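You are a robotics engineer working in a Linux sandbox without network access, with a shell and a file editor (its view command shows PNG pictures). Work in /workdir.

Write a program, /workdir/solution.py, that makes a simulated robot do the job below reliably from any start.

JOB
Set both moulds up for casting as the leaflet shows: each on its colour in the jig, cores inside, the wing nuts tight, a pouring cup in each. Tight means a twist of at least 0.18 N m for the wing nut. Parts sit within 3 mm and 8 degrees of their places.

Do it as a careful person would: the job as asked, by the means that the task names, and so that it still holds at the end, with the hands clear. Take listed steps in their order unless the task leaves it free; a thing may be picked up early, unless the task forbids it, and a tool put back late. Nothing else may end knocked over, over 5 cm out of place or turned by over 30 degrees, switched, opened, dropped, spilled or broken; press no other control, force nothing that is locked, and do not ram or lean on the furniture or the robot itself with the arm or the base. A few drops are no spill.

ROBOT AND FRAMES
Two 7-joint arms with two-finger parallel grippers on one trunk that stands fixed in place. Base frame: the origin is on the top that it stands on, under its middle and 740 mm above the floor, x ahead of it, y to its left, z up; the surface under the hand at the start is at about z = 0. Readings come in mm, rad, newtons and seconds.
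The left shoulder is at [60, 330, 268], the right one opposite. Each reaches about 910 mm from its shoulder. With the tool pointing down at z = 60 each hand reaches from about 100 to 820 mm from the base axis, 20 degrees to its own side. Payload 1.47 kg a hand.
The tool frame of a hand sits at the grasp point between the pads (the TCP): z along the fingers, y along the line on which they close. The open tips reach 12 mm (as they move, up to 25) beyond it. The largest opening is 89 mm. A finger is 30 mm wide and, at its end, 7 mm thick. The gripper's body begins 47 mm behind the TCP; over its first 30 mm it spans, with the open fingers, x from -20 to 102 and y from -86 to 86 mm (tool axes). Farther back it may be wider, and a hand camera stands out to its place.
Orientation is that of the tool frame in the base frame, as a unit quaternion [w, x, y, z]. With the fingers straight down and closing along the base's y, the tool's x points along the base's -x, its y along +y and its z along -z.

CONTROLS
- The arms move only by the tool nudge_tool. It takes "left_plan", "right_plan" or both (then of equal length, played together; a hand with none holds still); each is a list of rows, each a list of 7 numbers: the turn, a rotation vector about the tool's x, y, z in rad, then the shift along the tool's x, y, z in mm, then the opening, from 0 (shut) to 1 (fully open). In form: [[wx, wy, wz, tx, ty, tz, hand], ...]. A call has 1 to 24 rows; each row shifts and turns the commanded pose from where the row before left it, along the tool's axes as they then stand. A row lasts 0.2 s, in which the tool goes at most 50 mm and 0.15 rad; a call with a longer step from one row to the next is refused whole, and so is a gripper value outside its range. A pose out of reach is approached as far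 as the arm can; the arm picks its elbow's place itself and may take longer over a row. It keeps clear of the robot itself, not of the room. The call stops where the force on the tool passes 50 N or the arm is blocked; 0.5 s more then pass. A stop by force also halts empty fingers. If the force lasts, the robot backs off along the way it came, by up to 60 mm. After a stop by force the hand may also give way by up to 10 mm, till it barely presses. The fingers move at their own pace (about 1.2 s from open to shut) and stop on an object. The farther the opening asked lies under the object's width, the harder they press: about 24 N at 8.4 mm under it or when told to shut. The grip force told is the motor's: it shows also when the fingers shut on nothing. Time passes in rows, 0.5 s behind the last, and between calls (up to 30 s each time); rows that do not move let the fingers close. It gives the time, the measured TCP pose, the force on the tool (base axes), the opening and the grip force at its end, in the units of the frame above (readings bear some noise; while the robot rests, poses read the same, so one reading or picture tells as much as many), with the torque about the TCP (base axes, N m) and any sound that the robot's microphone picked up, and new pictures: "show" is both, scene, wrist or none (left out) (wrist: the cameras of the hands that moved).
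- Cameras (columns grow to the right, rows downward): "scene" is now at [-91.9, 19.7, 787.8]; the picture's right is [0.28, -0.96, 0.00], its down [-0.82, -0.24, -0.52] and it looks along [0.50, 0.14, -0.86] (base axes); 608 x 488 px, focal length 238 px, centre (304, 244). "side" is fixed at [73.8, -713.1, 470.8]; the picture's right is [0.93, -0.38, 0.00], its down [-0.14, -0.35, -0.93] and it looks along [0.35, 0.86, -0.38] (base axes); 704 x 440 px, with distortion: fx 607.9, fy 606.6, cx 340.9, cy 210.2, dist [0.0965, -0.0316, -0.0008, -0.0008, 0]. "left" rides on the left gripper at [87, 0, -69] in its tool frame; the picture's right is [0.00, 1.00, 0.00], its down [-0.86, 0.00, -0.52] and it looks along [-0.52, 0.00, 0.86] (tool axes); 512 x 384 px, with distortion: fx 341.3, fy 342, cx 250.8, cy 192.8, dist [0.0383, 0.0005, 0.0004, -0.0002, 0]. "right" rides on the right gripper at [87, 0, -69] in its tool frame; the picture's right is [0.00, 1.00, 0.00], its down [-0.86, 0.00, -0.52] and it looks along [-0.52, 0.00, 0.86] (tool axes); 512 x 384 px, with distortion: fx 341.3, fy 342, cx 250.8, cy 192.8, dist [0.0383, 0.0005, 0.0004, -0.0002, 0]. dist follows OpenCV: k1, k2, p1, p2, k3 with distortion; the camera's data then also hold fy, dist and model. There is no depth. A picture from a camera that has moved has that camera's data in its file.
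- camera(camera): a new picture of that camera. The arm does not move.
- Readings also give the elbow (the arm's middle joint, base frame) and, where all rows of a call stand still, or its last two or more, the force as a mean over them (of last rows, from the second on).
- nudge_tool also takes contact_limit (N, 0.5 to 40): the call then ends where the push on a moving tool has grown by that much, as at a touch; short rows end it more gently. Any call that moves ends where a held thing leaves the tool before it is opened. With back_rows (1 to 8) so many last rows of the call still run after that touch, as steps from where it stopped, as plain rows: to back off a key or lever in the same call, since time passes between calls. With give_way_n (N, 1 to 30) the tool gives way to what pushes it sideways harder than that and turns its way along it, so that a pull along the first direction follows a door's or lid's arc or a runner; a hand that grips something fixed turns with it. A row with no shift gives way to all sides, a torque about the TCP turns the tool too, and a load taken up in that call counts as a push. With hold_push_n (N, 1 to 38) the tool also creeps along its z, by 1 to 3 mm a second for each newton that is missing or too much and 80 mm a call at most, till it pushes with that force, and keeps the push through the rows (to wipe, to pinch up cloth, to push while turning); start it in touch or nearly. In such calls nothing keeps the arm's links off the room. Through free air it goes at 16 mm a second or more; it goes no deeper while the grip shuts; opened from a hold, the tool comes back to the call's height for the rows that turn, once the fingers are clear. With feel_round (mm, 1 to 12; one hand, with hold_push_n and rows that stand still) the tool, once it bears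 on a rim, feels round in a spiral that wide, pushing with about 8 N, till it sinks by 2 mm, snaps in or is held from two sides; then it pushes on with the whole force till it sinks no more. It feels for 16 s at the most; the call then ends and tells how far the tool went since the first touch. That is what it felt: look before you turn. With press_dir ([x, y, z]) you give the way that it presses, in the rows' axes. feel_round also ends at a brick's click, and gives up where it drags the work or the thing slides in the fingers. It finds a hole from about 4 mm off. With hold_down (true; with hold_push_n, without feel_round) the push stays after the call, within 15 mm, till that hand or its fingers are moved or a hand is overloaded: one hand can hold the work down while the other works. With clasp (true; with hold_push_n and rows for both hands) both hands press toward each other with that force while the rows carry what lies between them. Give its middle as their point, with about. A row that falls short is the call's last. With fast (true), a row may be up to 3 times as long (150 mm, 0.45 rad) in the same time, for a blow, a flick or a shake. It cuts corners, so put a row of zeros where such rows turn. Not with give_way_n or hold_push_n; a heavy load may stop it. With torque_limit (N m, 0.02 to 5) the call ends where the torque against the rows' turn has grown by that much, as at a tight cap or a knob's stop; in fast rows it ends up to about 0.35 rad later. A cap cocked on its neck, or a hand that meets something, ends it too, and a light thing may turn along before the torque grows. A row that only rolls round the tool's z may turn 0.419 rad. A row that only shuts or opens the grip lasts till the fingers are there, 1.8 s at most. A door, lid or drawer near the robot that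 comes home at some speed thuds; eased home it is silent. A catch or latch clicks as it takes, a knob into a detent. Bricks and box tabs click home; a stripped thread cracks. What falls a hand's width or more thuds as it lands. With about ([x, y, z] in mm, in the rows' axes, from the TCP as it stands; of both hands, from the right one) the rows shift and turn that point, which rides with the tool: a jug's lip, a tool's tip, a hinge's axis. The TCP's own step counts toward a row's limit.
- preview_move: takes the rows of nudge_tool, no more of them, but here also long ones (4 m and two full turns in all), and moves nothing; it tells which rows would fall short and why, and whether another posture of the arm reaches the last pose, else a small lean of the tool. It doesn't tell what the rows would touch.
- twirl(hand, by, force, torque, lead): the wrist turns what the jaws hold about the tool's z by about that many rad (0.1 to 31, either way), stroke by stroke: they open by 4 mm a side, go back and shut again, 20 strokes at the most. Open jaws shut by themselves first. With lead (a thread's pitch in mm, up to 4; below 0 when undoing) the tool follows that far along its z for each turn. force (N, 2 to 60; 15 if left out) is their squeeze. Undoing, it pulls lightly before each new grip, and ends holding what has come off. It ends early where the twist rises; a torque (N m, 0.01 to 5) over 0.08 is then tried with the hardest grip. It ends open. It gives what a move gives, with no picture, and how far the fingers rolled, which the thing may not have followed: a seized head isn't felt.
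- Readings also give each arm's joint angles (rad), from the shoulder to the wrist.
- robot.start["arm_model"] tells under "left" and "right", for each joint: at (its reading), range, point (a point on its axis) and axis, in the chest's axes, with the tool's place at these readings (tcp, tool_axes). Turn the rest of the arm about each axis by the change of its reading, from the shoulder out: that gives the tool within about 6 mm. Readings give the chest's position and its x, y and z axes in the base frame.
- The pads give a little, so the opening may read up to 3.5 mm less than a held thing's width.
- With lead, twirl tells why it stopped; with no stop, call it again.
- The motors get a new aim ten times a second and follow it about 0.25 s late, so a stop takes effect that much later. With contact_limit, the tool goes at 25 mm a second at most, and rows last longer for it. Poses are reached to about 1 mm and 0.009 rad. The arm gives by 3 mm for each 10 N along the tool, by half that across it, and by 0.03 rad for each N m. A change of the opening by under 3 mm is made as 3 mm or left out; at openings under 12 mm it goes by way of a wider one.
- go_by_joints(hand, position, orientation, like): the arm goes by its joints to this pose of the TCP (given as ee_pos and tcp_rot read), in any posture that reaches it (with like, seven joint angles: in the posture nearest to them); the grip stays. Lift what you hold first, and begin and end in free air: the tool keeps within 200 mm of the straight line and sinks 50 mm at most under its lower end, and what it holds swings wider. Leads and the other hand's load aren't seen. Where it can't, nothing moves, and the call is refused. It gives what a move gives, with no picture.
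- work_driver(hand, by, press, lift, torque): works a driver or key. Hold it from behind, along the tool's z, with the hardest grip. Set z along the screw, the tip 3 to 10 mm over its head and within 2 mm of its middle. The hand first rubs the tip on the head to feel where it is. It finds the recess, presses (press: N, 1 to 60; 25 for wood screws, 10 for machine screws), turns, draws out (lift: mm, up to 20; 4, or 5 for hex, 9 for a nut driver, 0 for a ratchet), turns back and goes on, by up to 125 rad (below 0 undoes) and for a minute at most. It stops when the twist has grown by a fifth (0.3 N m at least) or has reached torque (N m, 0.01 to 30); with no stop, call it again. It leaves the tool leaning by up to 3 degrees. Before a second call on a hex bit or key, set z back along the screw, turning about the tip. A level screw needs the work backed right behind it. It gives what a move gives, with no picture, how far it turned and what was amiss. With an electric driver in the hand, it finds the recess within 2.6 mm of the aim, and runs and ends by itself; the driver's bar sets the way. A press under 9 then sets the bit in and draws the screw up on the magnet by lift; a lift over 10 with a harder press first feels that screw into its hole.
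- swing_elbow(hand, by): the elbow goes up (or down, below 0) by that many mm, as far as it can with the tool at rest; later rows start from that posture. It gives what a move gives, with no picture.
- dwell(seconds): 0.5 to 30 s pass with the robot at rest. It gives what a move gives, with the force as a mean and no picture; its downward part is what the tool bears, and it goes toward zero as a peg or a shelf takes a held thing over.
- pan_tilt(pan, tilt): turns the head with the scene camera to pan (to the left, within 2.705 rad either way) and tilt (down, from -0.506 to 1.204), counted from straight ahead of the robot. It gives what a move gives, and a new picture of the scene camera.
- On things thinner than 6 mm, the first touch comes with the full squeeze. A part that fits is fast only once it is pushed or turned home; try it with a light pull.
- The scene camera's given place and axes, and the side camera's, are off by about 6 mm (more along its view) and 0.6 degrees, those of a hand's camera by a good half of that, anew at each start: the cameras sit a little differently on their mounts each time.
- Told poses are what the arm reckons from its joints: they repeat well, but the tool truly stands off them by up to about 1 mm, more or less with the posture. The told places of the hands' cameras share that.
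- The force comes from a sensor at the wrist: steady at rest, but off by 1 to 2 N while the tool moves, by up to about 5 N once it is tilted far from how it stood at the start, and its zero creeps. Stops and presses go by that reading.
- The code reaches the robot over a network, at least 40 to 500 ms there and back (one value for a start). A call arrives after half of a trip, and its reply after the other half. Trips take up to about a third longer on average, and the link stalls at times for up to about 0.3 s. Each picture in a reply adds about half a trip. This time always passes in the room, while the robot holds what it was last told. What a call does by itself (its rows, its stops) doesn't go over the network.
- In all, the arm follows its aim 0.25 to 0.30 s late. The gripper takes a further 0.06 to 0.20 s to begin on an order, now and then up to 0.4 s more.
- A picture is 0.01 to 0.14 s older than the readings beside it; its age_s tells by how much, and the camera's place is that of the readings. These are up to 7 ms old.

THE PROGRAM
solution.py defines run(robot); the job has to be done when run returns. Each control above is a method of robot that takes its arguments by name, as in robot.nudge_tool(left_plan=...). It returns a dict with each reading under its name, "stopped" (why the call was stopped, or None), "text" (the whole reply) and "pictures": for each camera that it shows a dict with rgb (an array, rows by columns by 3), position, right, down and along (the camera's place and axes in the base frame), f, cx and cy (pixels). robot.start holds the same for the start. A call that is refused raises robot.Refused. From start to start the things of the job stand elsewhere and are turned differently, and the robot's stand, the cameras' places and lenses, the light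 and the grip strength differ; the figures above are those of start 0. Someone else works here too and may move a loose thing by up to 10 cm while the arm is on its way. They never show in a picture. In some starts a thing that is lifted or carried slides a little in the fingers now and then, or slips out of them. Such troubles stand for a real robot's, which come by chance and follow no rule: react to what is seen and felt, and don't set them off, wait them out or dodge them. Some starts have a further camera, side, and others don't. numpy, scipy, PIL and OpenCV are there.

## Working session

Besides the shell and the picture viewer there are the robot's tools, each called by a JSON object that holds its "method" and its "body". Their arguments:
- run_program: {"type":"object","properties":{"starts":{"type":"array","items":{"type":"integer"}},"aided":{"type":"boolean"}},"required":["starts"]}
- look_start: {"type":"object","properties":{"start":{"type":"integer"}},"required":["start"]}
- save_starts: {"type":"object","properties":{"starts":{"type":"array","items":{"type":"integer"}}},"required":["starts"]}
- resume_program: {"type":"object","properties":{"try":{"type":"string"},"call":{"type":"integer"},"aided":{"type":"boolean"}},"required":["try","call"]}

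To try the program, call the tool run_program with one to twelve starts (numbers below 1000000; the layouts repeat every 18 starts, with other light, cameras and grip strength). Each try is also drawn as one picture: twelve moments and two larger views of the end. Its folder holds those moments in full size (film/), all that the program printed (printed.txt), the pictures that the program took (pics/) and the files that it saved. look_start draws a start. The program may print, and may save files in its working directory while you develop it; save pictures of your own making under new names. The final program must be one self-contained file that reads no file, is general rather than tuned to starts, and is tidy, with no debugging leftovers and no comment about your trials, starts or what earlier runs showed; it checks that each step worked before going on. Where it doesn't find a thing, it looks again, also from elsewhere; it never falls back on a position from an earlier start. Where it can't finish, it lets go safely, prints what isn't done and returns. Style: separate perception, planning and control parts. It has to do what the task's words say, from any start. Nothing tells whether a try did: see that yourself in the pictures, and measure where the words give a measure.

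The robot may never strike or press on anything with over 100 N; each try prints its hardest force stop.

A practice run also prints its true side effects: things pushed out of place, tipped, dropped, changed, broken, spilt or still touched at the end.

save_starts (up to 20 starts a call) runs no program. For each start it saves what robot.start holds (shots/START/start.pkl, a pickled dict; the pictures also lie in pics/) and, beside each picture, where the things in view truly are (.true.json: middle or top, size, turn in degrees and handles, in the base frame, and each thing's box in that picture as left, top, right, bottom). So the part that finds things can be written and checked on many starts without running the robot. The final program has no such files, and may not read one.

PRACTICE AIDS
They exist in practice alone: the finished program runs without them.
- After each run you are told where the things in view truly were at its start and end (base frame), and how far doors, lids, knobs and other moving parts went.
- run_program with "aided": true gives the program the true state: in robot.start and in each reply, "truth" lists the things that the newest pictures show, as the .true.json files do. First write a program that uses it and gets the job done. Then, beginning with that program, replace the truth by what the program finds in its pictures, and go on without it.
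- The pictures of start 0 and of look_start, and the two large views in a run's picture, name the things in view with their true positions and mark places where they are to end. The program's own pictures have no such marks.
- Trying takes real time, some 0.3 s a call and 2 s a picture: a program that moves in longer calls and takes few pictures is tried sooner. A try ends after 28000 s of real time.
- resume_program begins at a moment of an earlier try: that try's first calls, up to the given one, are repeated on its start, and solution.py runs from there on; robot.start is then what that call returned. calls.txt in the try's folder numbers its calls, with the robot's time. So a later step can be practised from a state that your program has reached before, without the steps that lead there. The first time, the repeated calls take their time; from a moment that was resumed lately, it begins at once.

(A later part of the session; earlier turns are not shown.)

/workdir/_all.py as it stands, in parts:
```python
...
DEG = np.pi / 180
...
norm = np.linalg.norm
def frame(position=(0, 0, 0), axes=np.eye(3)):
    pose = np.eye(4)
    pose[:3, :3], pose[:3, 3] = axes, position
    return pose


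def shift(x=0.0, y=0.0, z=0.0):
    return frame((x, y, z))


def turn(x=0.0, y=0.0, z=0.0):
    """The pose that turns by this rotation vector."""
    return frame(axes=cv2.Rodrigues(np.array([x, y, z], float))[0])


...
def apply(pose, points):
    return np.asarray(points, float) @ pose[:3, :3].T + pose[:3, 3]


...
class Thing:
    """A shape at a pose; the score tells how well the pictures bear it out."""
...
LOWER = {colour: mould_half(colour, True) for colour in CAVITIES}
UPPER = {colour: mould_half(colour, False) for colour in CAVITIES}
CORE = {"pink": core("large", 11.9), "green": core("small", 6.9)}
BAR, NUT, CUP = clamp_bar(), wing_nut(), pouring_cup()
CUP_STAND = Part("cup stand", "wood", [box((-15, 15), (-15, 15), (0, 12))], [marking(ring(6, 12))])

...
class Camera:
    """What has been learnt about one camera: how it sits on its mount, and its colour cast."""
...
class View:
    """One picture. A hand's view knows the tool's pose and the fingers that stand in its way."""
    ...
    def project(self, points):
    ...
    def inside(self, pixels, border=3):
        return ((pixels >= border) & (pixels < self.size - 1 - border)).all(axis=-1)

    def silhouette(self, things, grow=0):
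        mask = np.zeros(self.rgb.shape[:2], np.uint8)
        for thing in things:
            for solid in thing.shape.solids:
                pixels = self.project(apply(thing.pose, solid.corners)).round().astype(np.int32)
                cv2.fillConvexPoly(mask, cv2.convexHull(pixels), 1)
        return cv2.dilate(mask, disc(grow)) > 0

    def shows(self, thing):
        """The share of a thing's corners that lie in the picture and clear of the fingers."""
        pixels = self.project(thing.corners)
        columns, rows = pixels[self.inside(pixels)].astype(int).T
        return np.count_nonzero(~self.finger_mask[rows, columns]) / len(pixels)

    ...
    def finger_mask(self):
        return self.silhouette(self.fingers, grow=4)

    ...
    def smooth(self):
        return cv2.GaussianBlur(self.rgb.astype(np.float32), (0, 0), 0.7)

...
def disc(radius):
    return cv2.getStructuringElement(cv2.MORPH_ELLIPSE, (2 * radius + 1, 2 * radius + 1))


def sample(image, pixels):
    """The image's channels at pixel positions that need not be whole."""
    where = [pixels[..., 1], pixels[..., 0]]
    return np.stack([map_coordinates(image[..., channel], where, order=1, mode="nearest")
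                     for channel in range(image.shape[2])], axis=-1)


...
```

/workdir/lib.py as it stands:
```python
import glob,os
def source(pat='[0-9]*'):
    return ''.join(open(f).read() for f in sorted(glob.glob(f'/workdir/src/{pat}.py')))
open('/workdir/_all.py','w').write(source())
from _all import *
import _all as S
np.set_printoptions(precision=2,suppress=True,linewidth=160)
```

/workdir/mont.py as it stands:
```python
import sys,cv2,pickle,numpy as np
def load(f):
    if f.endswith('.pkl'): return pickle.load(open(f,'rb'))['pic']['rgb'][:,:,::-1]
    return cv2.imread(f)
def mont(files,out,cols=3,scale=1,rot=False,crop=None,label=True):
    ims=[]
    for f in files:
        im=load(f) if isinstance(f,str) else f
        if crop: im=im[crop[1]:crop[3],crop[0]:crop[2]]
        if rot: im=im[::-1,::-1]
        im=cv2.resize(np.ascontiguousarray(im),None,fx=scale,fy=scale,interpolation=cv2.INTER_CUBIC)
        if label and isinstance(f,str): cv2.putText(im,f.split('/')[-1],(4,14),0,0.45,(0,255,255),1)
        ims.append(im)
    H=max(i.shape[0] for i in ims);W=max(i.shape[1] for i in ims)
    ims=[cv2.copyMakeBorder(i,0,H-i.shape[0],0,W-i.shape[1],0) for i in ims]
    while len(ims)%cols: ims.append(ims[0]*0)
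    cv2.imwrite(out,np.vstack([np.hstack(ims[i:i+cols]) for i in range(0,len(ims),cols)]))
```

{"method": "run_program", "body": {"starts": [19,20,22,24,29,30,32,33,35,25], "aided": true}}

```text
start 19: the program ran to its end; ended at 128 s after 63 calls; force stops 0; side effects: none; picture: runs/010_start19/film.png
truly, at the start (base frame, mm): lower green mould half middle [154.0, 183.0, 22.0], turned -1.0 degrees; upper green mould half middle [216.0, 307.0, 19.0], turned 86.0 degrees; small brass core middle [347.0, 253.0, 19.0], turned -172.0 degrees; small brass core middle [472.0, 38.0, 7.0], turned 93.0 degrees; lower pink mould half middle [235.0, -205.0, 22.0], turned -90.0 degrees; upper pink mould half middle [227.0, -287.0, 19.0], turned 61.0 degrees; large brass core middle [420.0, -361.0, 19.0], turned -147.0 degrees; clamp bar middle [395.0, -30.0, 14.0], turned -90.0 degrees; pouring cup middle [279.0, 390.0, 12.0], turned 167.0 degrees; pouring cup middle [329.0, -265.0, 30.0], turned -36.0 degrees; wing nut middle [144.0, 266.0, 20.0], turned 68.0 degrees; wing nut middle [203.0, -448.0, 7.0], turned -35.0 degrees; casting leaflet middle [580.0, -30.0, 133.0], turned -90.0 degrees; casting jig middle [270.0, -30.0, 44.0], turned -90.0 degrees; black project board middle [295.0, -30.0, 11.0], turned -90.0 degrees
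truly, at the end (base frame, mm): lower green mould half middle [154.0, 183.0, 22.0], turned -1.0 degrees; upper green mould half middle [216.0, 307.0, 19.0], turned 86.0 degrees; small brass core middle [347.0, 253.0, 19.0], turned -172.0 degrees; small brass core middle [472.0, 38.0, 7.0], turned 93.0 degrees; lower pink mould half middle [235.0, -205.0, 22.0], turned -90.0 degrees; upper pink mould half middle [227.0, -287.0, 19.0], turned 61.0 degrees; large brass core middle [420.0, -361.0, 19.0], turned -147.0 degrees; clamp bar middle [395.0, -30.0, 14.0], turned -90.0 degrees; pouring cup middle [279.0, 390.0, 12.0], turned 167.0 degrees; pouring cup middle [329.0, -265.0, 30.0], turned -36.0 degrees; wing nut middle [144.0, 266.0, 20.0], turned 68.0 degrees; wing nut middle [203.0, -448.0, 7.0], turned -35.0 degrees; blue t-shirt middle [448.0, 523.0, 44.0], its own corners (two of the hem, then the upper outer ends) [[440.0, 617.0, 3.0], [466.0, 513.0, 2.0], [319.0, 604.0, 12.0], [507.0, 592.0, 1.0]], the middle of its top edge [416.0, 413.0, 5.0], 12% lying open

start 20: the program ran to its end; ended at 115 s after 63 calls; force stops 0; side effects: none; picture: runs/010_start20/film.png
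truly, at the start (base frame, mm): lower green mould half middle [213.0, 327.0, 22.0], turned -45.0 degrees; upper green mould half middle [270.0, 460.0, 19.0], turned 13.0 degrees; small brass core middle [496.0, 112.0, 19.0], turned -36.0 degrees; small brass core middle [395.0, 224.0, 19.0], turned -97.0 degrees; lower pink mould half middle [285.0, -55.0, 22.0], turned -90.0 degrees; upper pink mould half middle [285.0, -145.0, 19.0], turned -90.0 degrees; large brass core middle [288.0, -300.0, 12.0], turned -2.0 degrees; clamp bar middle [445.0, 120.0, 14.0], turned -90.0 degrees; pouring cup middle [412.0, 475.0, 30.0], turned 126.0 degrees; pouring cup middle [493.0, -216.0, 30.0], turned 150.0 degrees; wing nut middle [194.0, 453.0, 20.0], turned -97.0 degrees; wing nut middle [319.0, -206.0, 20.0], turned -52.0 degrees; casting jig middle [320.0, 120.0, 44.0], turned -90.0 degrees; black project board middle [345.0, 120.0, 11.0], turned -90.0 degrees; casting leaflet middle [626.0, 118.0, 133.0], turned -88.0 degrees
truly, at the end (base frame, mm): lower green mould half middle [213.0, 327.0, 22.0], turned -45.0 degrees; upper green mould half middle [270.0, 460.0, 19.0], turned 13.0 degrees; small brass core middle [496.0, 112.0, 19.0], turned -36.0 degrees; small brass core middle [395.0, 224.0, 19.0], turned -97.0 degrees; lower pink mould half middle [285.0, -55.0, 22.0], turned -90.0 degrees; upper pink mould half middle [285.0, -145.0, 19.0], turned -90.0 degrees; large brass core middle [288.0, -300.0, 12.0], turned -2.0 degrees; clamp bar middle [445.0, 120.0, 14.0], turned -90.0 degrees; pouring cup middle [412.0, 475.0, 30.0], turned 126.0 degrees; pouring cup middle [493.0, -216.0, 30.0], turned 150.0 degrees; wing nut middle [194.0, 453.0, 20.0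], turned -97.0 degrees; wing nut middle [319.0, -206.0, 20.0], turned -52.0 degrees; blue t-shirt middle [498.0, 673.0, 44.0], its own corners (two of the hem, then the upper outer ends) [[490.0, 767.0, 3.0], [516.0, 663.0, 2.0], [369.0, 754.0, 12.0], [557.0, 742.0, 1.0]], the middle of its top edge [466.0, 563.0, 5.0], 12% lying open

start 22: the program ran to its end; ended at 119 s after 63 calls; force stops 0; side effects: none; picture: runs/010_start22/film.png
truly, at the start (base frame, mm): lower green mould half middle [233.0, 186.0, 22.0], turned -11.0 degrees; upper green mould half middle [191.0, 295.0, 19.0], turned -84.0 degrees; small brass core middle [427.0, -67.0, 19.0], turned 167.0 degrees; small brass core middle [309.0, 232.0, 19.0], turned -76.0 degrees; lower pink mould half middle [254.0, -134.0, 22.0], turned -70.0 degrees; upper pink mould half middle [285.0, -245.0, 19.0], turned -90.0 degrees; large brass core middle [434.0, -236.0, 19.0], turned 105.0 degrees; clamp bar middle [477.0, 83.0, 14.0], turned -85.0 degrees; pouring cup middle [397.0, 348.0, 30.0], turned 83.0 degrees; pouring cup middle [383.0, -309.0, 30.0], turned 170.0 degrees; wing nut middle [193.0, 370.0, 20.0], turned 5.0 degrees; wing nut middle [284.0, -355.0, 20.0], turned -73.0 degrees; casting leaflet middle [625.0, 34.0, 133.0], turned -91.0 degrees; casting jig middle [320.0, 20.0, 44.0], turned -90.0 degrees; black project board middle [345.0, 20.0, 11.0], turned -90.0 degrees
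truly, at the end (base frame, mm): lower green mould half middle [233.0, 186.0, 22.0], turned -11.0 degrees; upper green mould half middle [191.0, 295.0, 19.0], turned -84.0 degrees; small brass core middle [427.0, -67.0, 19.0], turned 167.0 degrees; small brass core middle [309.0, 232.0, 19.0], turned -76.0 degrees; lower pink mould half middle [254.0, -134.0, 22.0], turned -70.0 degrees; upper pink mould half middle [285.0, -245.0, 19.0], turned -90.0 degrees; large brass core middle [434.0, -236.0, 19.0], turned 105.0 degrees; clamp bar middle [477.0, 83.0, 14.0], turned -85.0 degrees; pouring cup middle [397.0, 348.0, 30.0], turned 83.0 degrees; pouring cup middle [383.0, -309.0, 30.0], turned 170.0 degrees; wing nut middle [193.0, 370.0, 20.0], turned 5.0 degrees; wing nut middle [284.0, -355.0, 20.0], turned -73.0 degrees; blue t-shirt middle [497.0, 573.0, 44.0], its own corners (two of the hem, then the upper outer ends) [[489.0, 667.0, 3.0], [515.0, 563.0, 2.0], [369.0, 654.0, 12.0], [557.0, 642.0, 1.0]], the middle of its top edge [466.0, 463.0, 5.0], 12% lying open

start 24: the program ran to its end; ended at 118 s after 63 calls; force stops 0; side effects: none; picture: runs/010_start24/film.png
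truly, at the start (base frame, mm): lower green mould half middle [209.0, 173.0, 22.0], turned -80.0 degrees; upper green mould half middle [285.0, 285.0, 19.0], turned -90.0 degrees; small brass core middle [443.0, 202.0, 19.0], turned -30.0 degrees; small brass core middle [502.0, 192.0, 19.0], turned -170.0 degrees; lower pink mould half middle [258.0, -155.0, 22.0], turned -113.0 degrees; upper pink mould half middle [273.0, -293.0, 19.0], turned -116.0 degrees; large brass core middle [495.0, -231.0, 19.0], turned -73.0 degrees; clamp bar middle [445.0, 20.0, 14.0], turned -90.0 degrees; pouring cup middle [357.0, 395.0, 30.0], turned 145.0 degrees; pouring cup middle [359.0, -169.0, 30.0], turned -107.0 degrees; wing nut middle [206.0, 339.0, 20.0], turned -153.0 degrees; wing nut middle [434.0, -258.0, 20.0], turned 143.0 degrees; casting leaflet middle [623.0, 43.0, 133.0], turned -90.0 degrees; casting jig middle [320.0, 20.0, 44.0], turned -90.0 degrees; black project board middle [345.0, 20.0, 11.0], turned -90.0 degrees
truly, at the end (base frame, mm): lower green mould half middle [209.0, 173.0, 22.0], turned -80.0 degrees; upper green mould half middle [285.0, 285.0, 19.0], turned -90.0 degrees; small brass core middle [443.0, 202.0, 19.0], turned -30.0 degrees; small brass core middle [502.0, 192.0, 19.0], turned -170.0 degrees; lower pink mould half middle [258.0, -155.0, 22.0], turned -113.0 degrees; upper pink mould half middle [273.0, -293.0, 19.0], turned -116.0 degrees; large brass core middle [495.0, -231.0, 19.0], turned -73.0 degrees; clamp bar middle [445.0, 20.0, 14.0], turned -90.0 degrees; pouring cup middle [357.0, 395.0, 30.0], turned 145.0 degrees; pouring cup middle [359.0, -169.0, 30.0], turned -107.0 degrees; wing nut middle [206.0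, 339.0, 20.0], turned -153.0 degrees; wing nut middle [434.0, -258.0, 20.0], turned 143.0 degrees; blue t-shirt middle [497.0, 573.0, 44.0], its own corners (two of the hem, then the upper outer ends) [[489.0, 667.0, 3.0], [515.0, 563.0, 2.0], [369.0, 654.0, 12.0], [557.0, 642.0, 1.0]], the middle of its top edge [466.0, 463.0, 5.0], 12% lying open

start 29: the program ran to its end; ended at 120 s after 63 calls; force stops 0; side effects: none; picture: runs/010_start29/film.png
truly, at the start (base frame, mm): lower green mould half middle [285.0, 95.0, 22.0], turned -90.0 degrees; upper green mould half middle [213.0, 241.0, 19.0], turned 162.0 degrees; small brass core middle [449.0, 84.0, 19.0], turned -146.0 degrees; small brass core middle [496.0, 214.0, 19.0], turned -147.0 degrees; lower pink mould half middle [285.0, -255.0, 22.0], turned -90.0 degrees; upper pink mould half middle [274.0, -405.0, 19.0], turned 70.0 degrees; large brass core middle [522.0, -282.0, 12.0], turned -89.0 degrees; clamp bar middle [445.0, -80.0, 14.0], turned -90.0 degrees; pouring cup middle [355.0, 341.0, 12.0], turned 118.0 degrees; pouring cup middle [392.0, -243.0, 30.0], turned -44.0 degrees; wing nut middle [285.0, 265.0, 20.0], turned -90.0 degrees; wing nut middle [460.0, -378.0, 20.0], turned 159.0 degrees; casting leaflet middle [630.0, -80.0, 133.0], turned -90.0 degrees; casting jig middle [320.0, -80.0, 44.0], turned -90.0 degrees; black project board middle [345.0, -80.0, 11.0], turned -90.0 degrees
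truly, at the end (base frame, mm): lower green mould half middle [285.0, 95.0, 22.0], turned -90.0 degrees; upper green mould half middle [213.0, 241.0, 19.0], turned 162.0 degrees; small brass core middle [449.0, 84.0, 19.0], turned -146.0 degrees; small brass core middle [496.0, 214.0, 19.0], turned -147.0 degrees; lower pink mould half middle [285.0, -255.0, 22.0], turned -90.0 degrees; upper pink mould half middle [274.0, -405.0, 19.0], turned 70.0 degrees; large brass core middle [522.0, -282.0, 12.0], turned -89.0 degrees; clamp bar middle [445.0, -80.0, 14.0], turned -90.0 degrees; pouring cup middle [355.0, 341.0, 12.0], turned 118.0 degrees; pouring cup middle [392.0, -243.0, 30.0], turned -44.0 degrees; wing nut middle [285.0, 265.0, 20.0], turned -90.0 degrees; wing nut middle [460.0, -378.0, 20.0], turned 159.0 degrees; blue t-shirt middle [497.0, 473.0, 44.0], its own corners (two of the hem, then the upper outer ends) [[489.0, 567.0, 3.0], [516.0, 463.0, 2.0], [369.0, 554.0, 12.0], [557.0, 542.0, 1.0]], the middle of its top edge [466.0, 363.0, 5.0], 12% lying open

start 30: the program ran to its end; ended at 120 s after 63 calls; force stops 0; side effects: none; picture: runs/010_start30/film.png
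truly, at the start (base frame, mm): lower green mould half middle [183.0, 465.0, 21.0], turned 90.0 degrees; upper green mould half middle [285.0, 485.0, 19.0], turned -90.0 degrees; small brass core middle [500.0, 308.0, 19.0], turned 8.0 degrees; small brass core middle [489.0, 414.0, 19.0], turned -8.0 degrees; lower pink mould half middle [245.0, 9.0, 22.0], turned -93.0 degrees; upper pink mould half middle [266.0, -80.0, 19.0], turned 69.0 degrees; large brass core middle [326.0, -165.0, 19.0], turned -13.0 degrees; clamp bar middle [445.0, 220.0, 14.0], turned -90.0 degrees; pouring cup middle [464.0, 554.0, 30.0], turned 156.0 degrees; pouring cup middle [447.0, -107.0, 30.0], turned -49.0 degrees; wing nut middle [199.0, 547.0, 20.0], turned -71.0 degrees; wing nut middle [386.0, 56.0, 20.0], turned 104.0 degrees; casting leaflet middle [627.0, 230.0, 133.0], turned -89.0 degrees; casting jig middle [320.0, 220.0, 44.0], turned -90.0 degrees; black project board middle [345.0, 220.0, 11.0], turned -90.0 degrees; blue t-shirt middle [497.0, 773.0, 44.0], its own corners (two of the hem, then the upper outer ends) [[489.0, 867.0, 3.0], [515.0, 763.0, 2.0], [368.0, 854.0, 12.0], [557.0, 842.0, 1.0]], the middle of its top edge [465.0, 663.0, 5.0], 12% lying open
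truly, at the end (base frame, mm): lower green mould half middle [183.0, 465.0, 21.0], turned 90.0 degrees; upper green mould half middle [285.0, 485.0, 19.0], turned -90.0 degrees; small brass core middle [500.0, 308.0, 19.0], turned 8.0 degrees; small brass core middle [489.0, 414.0, 19.0], turned -8.0 degrees; lower pink mould half middle [245.0, 9.0, 22.0], turned -93.0 degrees; upper pink mould half middle [266.0, -80.0, 19.0], turned 69.0 degrees; large brass core middle [326.0, -165.0, 19.0], turned -13.0 degrees; clamp bar middle [445.0, 220.0, 14.0], turned -90.0 degrees; pouring cup middle [464.0, 554.0, 30.0], turned 156.0 degrees; pouring cup middle [447.0, -107.0, 30.0], turned -49.0 degrees; wing nut middle [199.0, 547.0, 20.0], turned -71.0 degrees; wing nut middle [386.0, 56.0, 20.0], turned 104.0 degrees; blue t-shirt middle [497.0, 773.0, 44.0], its own corners (two of the hem, then the upper outer ends) [[489.0, 867.0, 3.0], [515.0, 763.0, 2.0], [368.0, 854.0, 12.0], [557.0, 842.0, 1.0]], the middle of its top edge [465.0, 663.0, 5.0], 12% lying open

start 32: the program ran to its end; ended at 132 s after 63 calls; force stops 0; side effects: none; picture: runs/010_start32/film.png
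truly, at the start (base frame, mm): lower green mould half middle [203.0, 224.0, 22.0], turned 109.0 degrees; upper green mould half middle [287.0, 340.0, 19.0], turned -55.0 degrees; small brass core middle [400.0, -2.0, 19.0], turned -78.0 degrees; small brass core middle [521.0, 0.0, 7.0], turned 87.0 degrees; lower pink mould half middle [240.0, -158.0, 22.0], turned -94.0 degrees; upper pink mould half middle [285.0, -245.0, 19.0], turned -90.0 degrees; large brass core middle [375.0, -300.0, 19.0], turned -112.0 degrees; clamp bar middle [445.0, 20.0, 14.0], turned -90.0 degrees; pouring cup middle [408.0, 358.0, 30.0], turned -93.0 degrees; pouring cup middle [369.0, -212.0, 30.0], turned -71.0 degrees; wing nut middle [195.0, 315.0, 20.0], turned -49.0 degrees; wing nut middle [428.0, -238.0, 20.0], turned -59.0 degrees; casting jig middle [320.0, 20.0, 44.0], turned -90.0 degrees; black project board middle [345.0, 20.0, 11.0], turned -90.0 degrees; casting leaflet middle [630.0, 20.0, 133.0], turned -90.0 degrees
truly, at the end (base frame, mm): lower green mould half middle [203.0, 224.0, 22.0], turned 109.0 degrees; upper green mould half middle [287.0, 340.0, 19.0], turned -55.0 degrees; small brass core middle [400.0, -2.0, 19.0], turned -78.0 degrees; small brass core middle [521.0, 0.0, 7.0], turned 87.0 degrees; lower pink mould half middle [240.0, -158.0, 22.0], turned -94.0 degrees; upper pink mould half middle [285.0, -245.0, 19.0], turned -90.0 degrees; large brass core middle [375.0, -300.0, 19.0], turned -112.0 degrees; clamp bar middle [445.0, 20.0, 14.0], turned -90.0 degrees; pouring cup middle [408.0, 358.0, 30.0], turned -93.0 degrees; pouring cup middle [369.0, -212.0, 30.0], turned -71.0 degrees; wing nut middle [195.0, 315.0, 20.0], turned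 -49.0 degrees; wing nut middle [428.0, -238.0, 20.0], turned -59.0 degrees; blue t-shirt middle [497.0, 573.0, 44.0], its own corners (two of the hem, then the upper outer ends) [[489.0, 667.0, 3.0], [515.0, 563.0, 2.0], [369.0, 654.0, 12.0], [557.0, 642.0, 1.0]], the middle of its top edge [466.0, 463.0, 5.0], 12% lying open

start 33: the program ran to its end; ended at 121 s after 63 calls; force stops 0; side effects: none; picture: runs/010_start33/film.png
truly, at the start (base frame, mm): lower green mould half middle [234.0, 97.0, 22.0], turned 76.0 degrees; upper green mould half middle [189.0, 224.0, 19.0], turned 121.0 degrees; small brass core middle [492.0, -142.0, 19.0], turned -6.0 degrees; small brass core middle [302.0, 98.0, 19.0], turned 14.0 degrees; lower pink mould half middle [285.0, -255.0, 22.0], turned -90.0 degrees; upper pink mould half middle [285.0, -345.0, 19.0], turned -90.0 degrees; large brass core middle [414.0, -309.0, 19.0], turned -25.0 degrees; clamp bar middle [428.0, -99.0, 14.0], turned -90.0 degrees; pouring cup middle [444.0, 291.0, 30.0], turned -43.0 degrees; pouring cup middle [424.0, -487.0, 21.0], turned 155.0 degrees; wing nut middle [285.0, 191.0, 20.0], turned -36.0 degrees; wing nut middle [452.0, -387.0, 20.0], turned 64.0 degrees; casting leaflet middle [630.0, -80.0, 133.0], turned -90.0 degrees; casting jig middle [320.0, -80.0, 44.0], turned -90.0 degrees; black project board middle [345.0, -80.0, 11.0], turned -90.0 degrees
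truly, at the end (base frame, mm): lower green mould half middle [234.0, 97.0, 22.0], turned 76.0 degrees; upper green mould half middle [189.0, 224.0, 19.0], turned 121.0 degrees; small brass core middle [492.0, -142.0, 19.0], turned -6.0 degrees; small brass core middle [302.0, 98.0, 19.0], turned 14.0 degrees; lower pink mould half middle [285.0, -255.0, 22.0], turned -90.0 degrees; upper pink mould half middle [285.0, -345.0, 19.0], turned -90.0 degrees; large brass core middle [414.0, -309.0, 19.0], turned -25.0 degrees; clamp bar middle [428.0, -99.0, 14.0], turned -90.0 degrees; pouring cup middle [444.0, 291.0, 30.0], turned -43.0 degrees; pouring cup middle [424.0, -487.0, 21.0], turned 155.0 degrees; wing nut middle [285.0, 191.0, 20.0], turned -36.0 degrees; wing nut middle [452.0, -387.0, 20.0], turned 64.0 degrees; blue t-shirt middle [497.0, 473.0, 44.0], its own corners (two of the hem, then the upper outer ends) [[489.0, 567.0, 3.0], [516.0, 463.0, 2.0], [369.0, 554.0, 12.0], [557.0, 542.0, 1.0]], the middle of its top edge [466.0, 363.0, 5.0], 12% lying open

start 35: the program ran to its end; ended at 129 s after 63 calls; force stops 0; side effects: none; picture: runs/010_start35/film.png
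truly, at the start (base frame, mm): lower green mould half middle [235.0, 245.0, 22.0], turned -90.0 degrees; upper green mould half middle [235.0, 335.0, 19.0], turned -90.0 degrees; small brass core middle [311.0, 276.0, 19.0], turned -18.0 degrees; small brass core middle [463.0, 176.0, 10.0], turned 173.0 degrees; lower pink mould half middle [212.0, -119.0, 22.0], turned -67.0 degrees; upper pink mould half middle [235.0, -195.0, 19.0], turned -90.0 degrees; large brass core middle [335.0, -292.0, 19.0], turned 65.0 degrees; clamp bar middle [395.0, 70.0, 14.0], turned -90.0 degrees; pouring cup middle [427.0, 444.0, 30.0], turned 16.0 degrees; pouring cup middle [426.0, -255.0, 30.0], turned -50.0 degrees; wing nut middle [182.0, 413.0, 20.0], turned -126.0 degrees; wing nut middle [285.0, -266.0, 20.0], turned 38.0 degrees; casting leaflet middle [581.0, 12.0, 133.0], turned -90.0 degrees; black project board middle [295.0, 70.0, 11.0], turned -90.0 degrees; casting jig middle [270.0, 70.0, 44.0], turned -90.0 degrees
truly, at the end (base frame, mm): lower green mould half middle [235.0, 245.0, 22.0], turned -90.0 degrees; upper green mould half middle [235.0, 335.0, 19.0], turned -90.0 degrees; small brass core middle [311.0, 276.0, 19.0], turned -18.0 degrees; small brass core middle [463.0, 176.0, 10.0], turned 173.0 degrees; lower pink mould half middle [212.0, -119.0, 22.0], turned -67.0 degrees; upper pink mould half middle [235.0, -195.0, 19.0], turned -90.0 degrees; large brass core middle [335.0, -292.0, 19.0], turned 65.0 degrees; clamp bar middle [395.0, 70.0, 14.0], turned -90.0 degrees; pouring cup middle [427.0, 444.0, 30.0], turned 16.0 degrees; pouring cup middle [426.0, -255.0, 30.0], turned -50.0 degrees; wing nut middle [182.0, 413.0, 20.0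], turned -126.0 degrees; wing nut middle [285.0, -266.0, 20.0], turned 38.0 degrees; blue t-shirt middle [447.0, 623.0, 44.0], its own corners (two of the hem, then the upper outer ends) [[439.0, 717.0, 3.0], [465.0, 613.0, 2.0], [319.0, 704.0, 12.0], [507.0, 692.0, 1.0]], the middle of its top edge [415.0, 513.0, 5.0], 12% lying open

start 25: the program ran to its end; ended at 128 s after 63 calls; force stops 0; side effects: none; picture: runs/010_start25/film.png
truly, at the start (base frame, mm): lower green mould half middle [143.0, 149.0, 22.0], turned -62.0 degrees; upper green mould half middle [165.0, 254.0, 19.0], turned -134.0 degrees; small brass core middle [412.0, 228.0, 19.0], turned -19.0 degrees; small brass core middle [385.0, 125.0, 19.0], turned -20.0 degrees; lower pink mould half middle [193.0, -197.0, 22.0], turned 28.0 degrees; upper pink mould half middle [235.0, -295.0, 19.0], turned -90.0 degrees; large brass core middle [405.0, -347.0, 19.0], turned 91.0 degrees; clamp bar middle [395.0, -30.0, 14.0], turned -90.0 degrees; pouring cup middle [368.0, 302.0, 30.0], turned -23.0 degrees; pouring cup middle [446.0, -196.0, 30.0], turned 27.0 degrees; wing nut middle [235.0, 315.0, 20.0], turned -90.0 degrees; wing nut middle [371.0, -408.0, 20.0], turned -143.0 degrees; casting leaflet middle [580.0, -30.0, 133.0], turned -90.0 degrees; casting jig middle [270.0, -30.0, 44.0], turned -90.0 degrees; black project board middle [295.0, -30.0, 11.0], turned -90.0 degrees
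truly, at the end (base frame, mm): lower green mould half middle [143.0, 149.0, 22.0], turned -62.0 degrees; upper green mould half middle [165.0, 254.0, 19.0], turned -134.0 degrees; small brass core middle [412.0, 228.0, 19.0], turned -19.0 degrees; small brass core middle [385.0, 125.0, 19.0], turned -20.0 degrees; lower pink mould half middle [193.0, -197.0, 22.0], turned 28.0 degrees; upper pink mould half middle [235.0, -295.0, 19.0], turned -90.0 degrees; large brass core middle [405.0, -347.0, 19.0], turned 91.0 degrees; clamp bar middle [395.0, -30.0, 14.0], turned -90.0 degrees; pouring cup middle [368.0, 302.0, 30.0], turned -23.0 degrees; pouring cup middle [446.0, -196.0, 30.0], turned 27.0 degrees; wing nut middle [235.0, 315.0, 20.0], turned -90.0 degrees; wing nut middle [371.0, -408.0, 20.0], turned -143.0 degrees; blue t-shirt middle [447.0, 523.0, 44.0], its own corners (two of the hem, then the upper outer ends) [[439.0, 617.0, 3.0], [466.0, 513.0, 2.0], [319.0, 604.0, 12.0], [507.0, 592.0, 1.0]], the middle of its top edge [416.0, 413.0, 5.0], 12% lying open
```

```bash
cd /workdir && grep -h False runs/010_*/log.txt | cut -c1-140; grep -h -v -e travel -e park runs/010_*/log.txt | cut -c1-90 | head -8; rm -f m1.png; python - <<'E'
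import pickle,glob
from mont import mont
ims=[]
for f in sorted(glob.glob('runs/010_*/survey.pkl')):
    d=pickle.load(open(f,'rb'))
    ims+=[d['left']['pics'][11]['rgb'][::-1,::-1,::-1],d['right']['pics'][8]['rgb'][::-1,::-1,::-1]]
mont(ims,'m1.png',cols=4,scale=0.7)
E
```

```text
right travel [216. 141. 237.] False None [ 0.43  0.45  0.97  1.69 -0.39  1.21 -0.95]
right travel [398. 315. 203.] False None [ 0.99  1.13  0.57  0.38 -0.52  1.61  0.1 ]
right travel [211. 227. 237.] False None [ 0.92  0.68  0.59  1.2  -0.36  1.36 -1.05]
right travel [164.  87. 237.] False None [ 0.62  0.36  0.76  1.76 -0.27  1.13 -0.63]
left [270.06 -30.87  23.08] 0.02 [-1.56  3.31 -7.21] [-0.49  0.38  0.19] 0.092792940438165
right [270.18 -29.76  23.84] -0.26 [-1.4  -1.19 -4.47] [ 0.24 -0.12  0.13] 0.1074799082620
left [319.62 119.22  22.97] 0.08 [ 1.01 -0.12  5.21] [ 0.2  -0.09 -0.04] 0.117944242116849
right [319.56 120.34  22.86] 0.01 [-0.03  0.91  1.71] [-0.08  0.01  0.28] 0.12146571803495
left [319.52  19.7   22.97] -0.14 [-1.23 -2.66  4.66] [-0.02  0.03  0.  ] 0.11269919396664
right [319.4   20.08  23.66] 0.1 [-0.2   0.31  4.53] [ 0.05 -0.36 -0.11] 0.133857228962333
left [320.47  20.05  22.36] 0.14 [1.65 1.6  5.58] [-0.4   0.06 -0.01] 0.13768386389808257
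right [320.27  20.32  22.98] 0.03 [ 0.27 -0.94 -0.47] [ 0.07 -0.1   0.12] 0.07863391847285
```

View /workdir/m1.png

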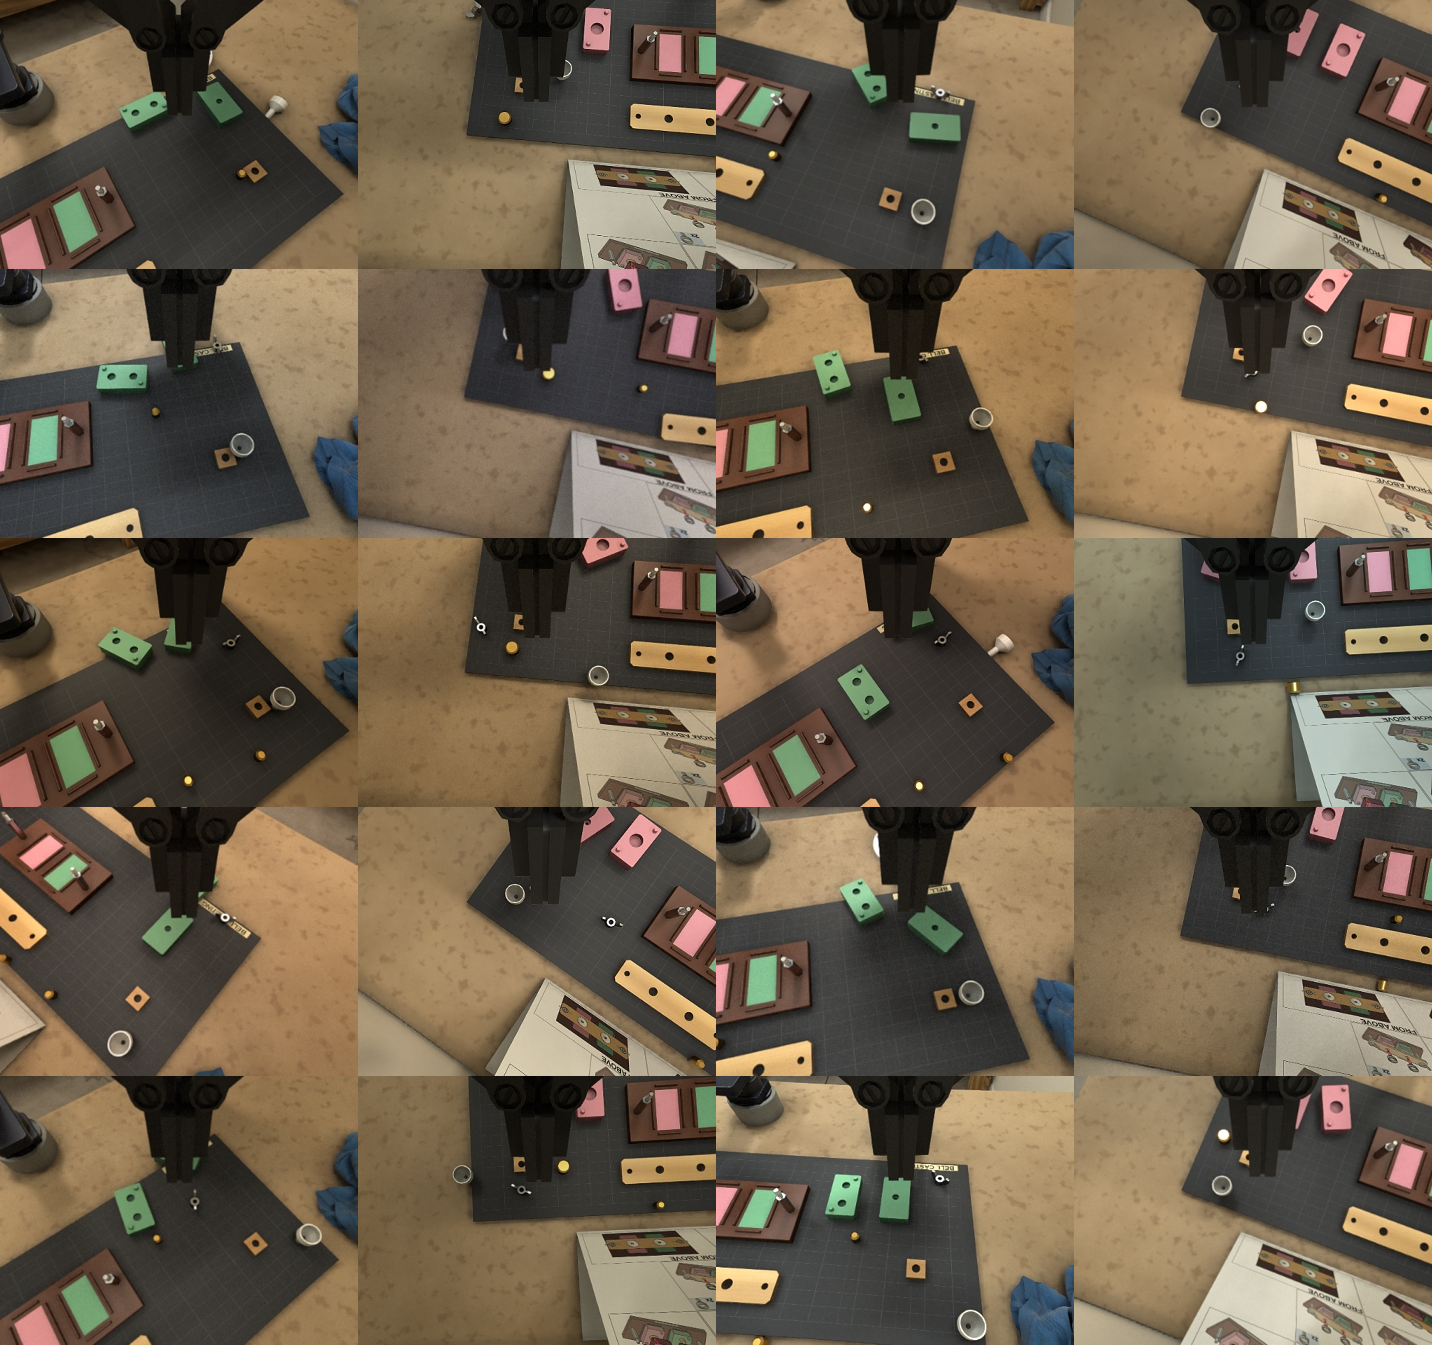

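```bash
cd /workdir && cat > dataset.py <<'E'
from lib import *
import pickle,glob
def load(f):
    d=pickle.load(open(f,'rb')); gap=88.8 if '009' in f else 0
    T={}
    for tr in d['truth']:
        for t in tr or []:
            if not any(k[0]==t['name'] and norm(np.subtract(k[1],t['centre']))<5 for k in T): T[(t['name'],tuple(t['centre']))]=t
    V={}
    for h in ('left','right'):
        c=Camera(); c.mount_error=d[h]['mount']; V[h]=[View(p,c,gap) for p in d[h]['pics']]
    return d,V,list(T.values())
FILES=sorted(glob.glob('runs/009_*/survey.pkl')+glob.glob('runs/010_*/survey.pkl'))
PARTS={p.name:p for p in [*LOWER.values(),*UPPER.values(),*CORE.values(),BAR,NUT,CUP,CUP_STAND]}
def true_thing(t):
    p=PARTS[t['name']]; yaw=t['yaw']*DEG+(np.pi/2 if 'half' in p.name else 0)
    return Thing(p,frame(t['centre'])@turn(z=yaw)@shift(*-p.centre))
E
cat > t_col.py <<'E'
from dataset import *
from collections import defaultdict
R=defaultdict(list)
for f in FILES:
    d,V,T=load(f); jig=d['left']['jig']
    for h in V:
        g=np.mgrid[-120:170:8,-380:380:8].reshape(2,-1).T; P=apply(jig,np.c_[g,np.full(len(g),-14)])
        cols=[]
        for v in V[h][7:]:
            px=v.project(P); px=px[v.inside(px)]; px=px[~v.finger_mask[px[:,1].astype(int),px[:,0].astype(int)]]
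            cols.append(sample(v.smooth,px))
        grey=np.median(np.vstack(cols),0)
        R['grey'].append([np.log(grey[0]/grey[1]),np.log(grey[2]/grey[1]),grey.mean()])
        gain=grey.mean()/grey
        def feat(c):
            c=c*gain+4; return np.c_[np.log(c[:,0]/c[:,1]),np.log(c[:,2]/c[:,1]),np.log(c.mean(1)/grey.mean())]
        for v in V[h][7:]:
            for t in T+[dict(name='cup stand',centre=apply(jig,(75,y,-8)),yaw=0,tilt=0) for y in (295,-295)]:
                if t['name'] in PARTS and t['tilt']==0:
                    th=true_thing(t)
                    if v.shows(th)==1:
                        m=cv2.erode(v.silhouette([th]).astype(np.uint8),disc(1))>0
                        R[t['name'].replace('lower ','').replace('upper ','')].append(np.median(feat(v.smooth[m]),0))
            for name,pts in (('table',[(x,y,-23) for x in range(-100,400,30) for y in (-450,-500)]),('plate',[(x,y,0) for x in (-48,48) for y in (-80,0,80)])):
                px=v.project(apply(jig,pts)); px=px[v.inside(px)]
                if len(px)>4: R[name].append(np.median(feat(sample(v.smooth,px)),0))
for k,a in R.items():
    print(k.ljust(18),len(a),*[np.percentile(a,[1,10,50,90,99],axis=0)[:,i] for i in range(3)])
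E
python t_col.py
```

```text
grey               24 [-0.1  -0.01  0.03  0.1   0.11] [-0.18 -0.14 -0.06  0.01  0.05] [46.6  51.68 57.84 65.34 67.67]
small brass core   106 [0.03 0.07 0.22 0.25 0.27] [-0.72 -0.68 -0.61 -0.28 -0.11] [-0.46  0.13  0.36  0.82  1.06]
clamp bar          10 [0.16 0.16 0.18 0.2  0.2 ] [-0.36 -0.35 -0.34 -0.33 -0.32] [0.79 0.84 0.93 1.05 1.1 ]
cup stand          111 [0.   0.03 0.13 0.18 0.25] [-0.44 -0.29 -0.19 -0.06 -0.01] [-0.41 -0.24 -0.01  0.2   0.44]
plate              51 [0.23 0.25 0.27 0.29 0.31] [-0.17 -0.15 -0.13 -0.11 -0.1 ] [0.06 0.22 0.4  0.48 0.53]
green mould half   38 [-0.4  -0.39 -0.37 -0.33 -0.31] [-0.27 -0.26 -0.24 -0.22 -0.21] [0.53 0.65 0.88 0.97 1.04]
wing nut           66 [-0.07 -0.04 -0.    0.04  0.06] [-0.16 -0.07 -0.02  0.03  0.08] [-0.58 -0.13  0.41  0.83  1.03]
pouring cup        91 [-0.03 -0.01  0.01  0.02  0.02] [-0.08 -0.07 -0.06 -0.05 -0.04] [0.33 0.51 0.65 0.82 0.95]
table              56 [0.12 0.13 0.15 0.16 0.17] [-0.28 -0.27 -0.25 -0.24 -0.22] [0.03 0.63 0.75 0.85 0.88]
pink mould half    50 [0.32 0.34 0.37 0.4  0.41] [0.05 0.05 0.07 0.08 0.09] [0.8  0.86 1.03 1.14 1.24]
large brass core   47 [-0.05  0.01  0.21  0.24  0.26] [-0.76 -0.71 -0.66 -0.3   0.01] [0.16 0.4  0.73 1.2  1.35]
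```

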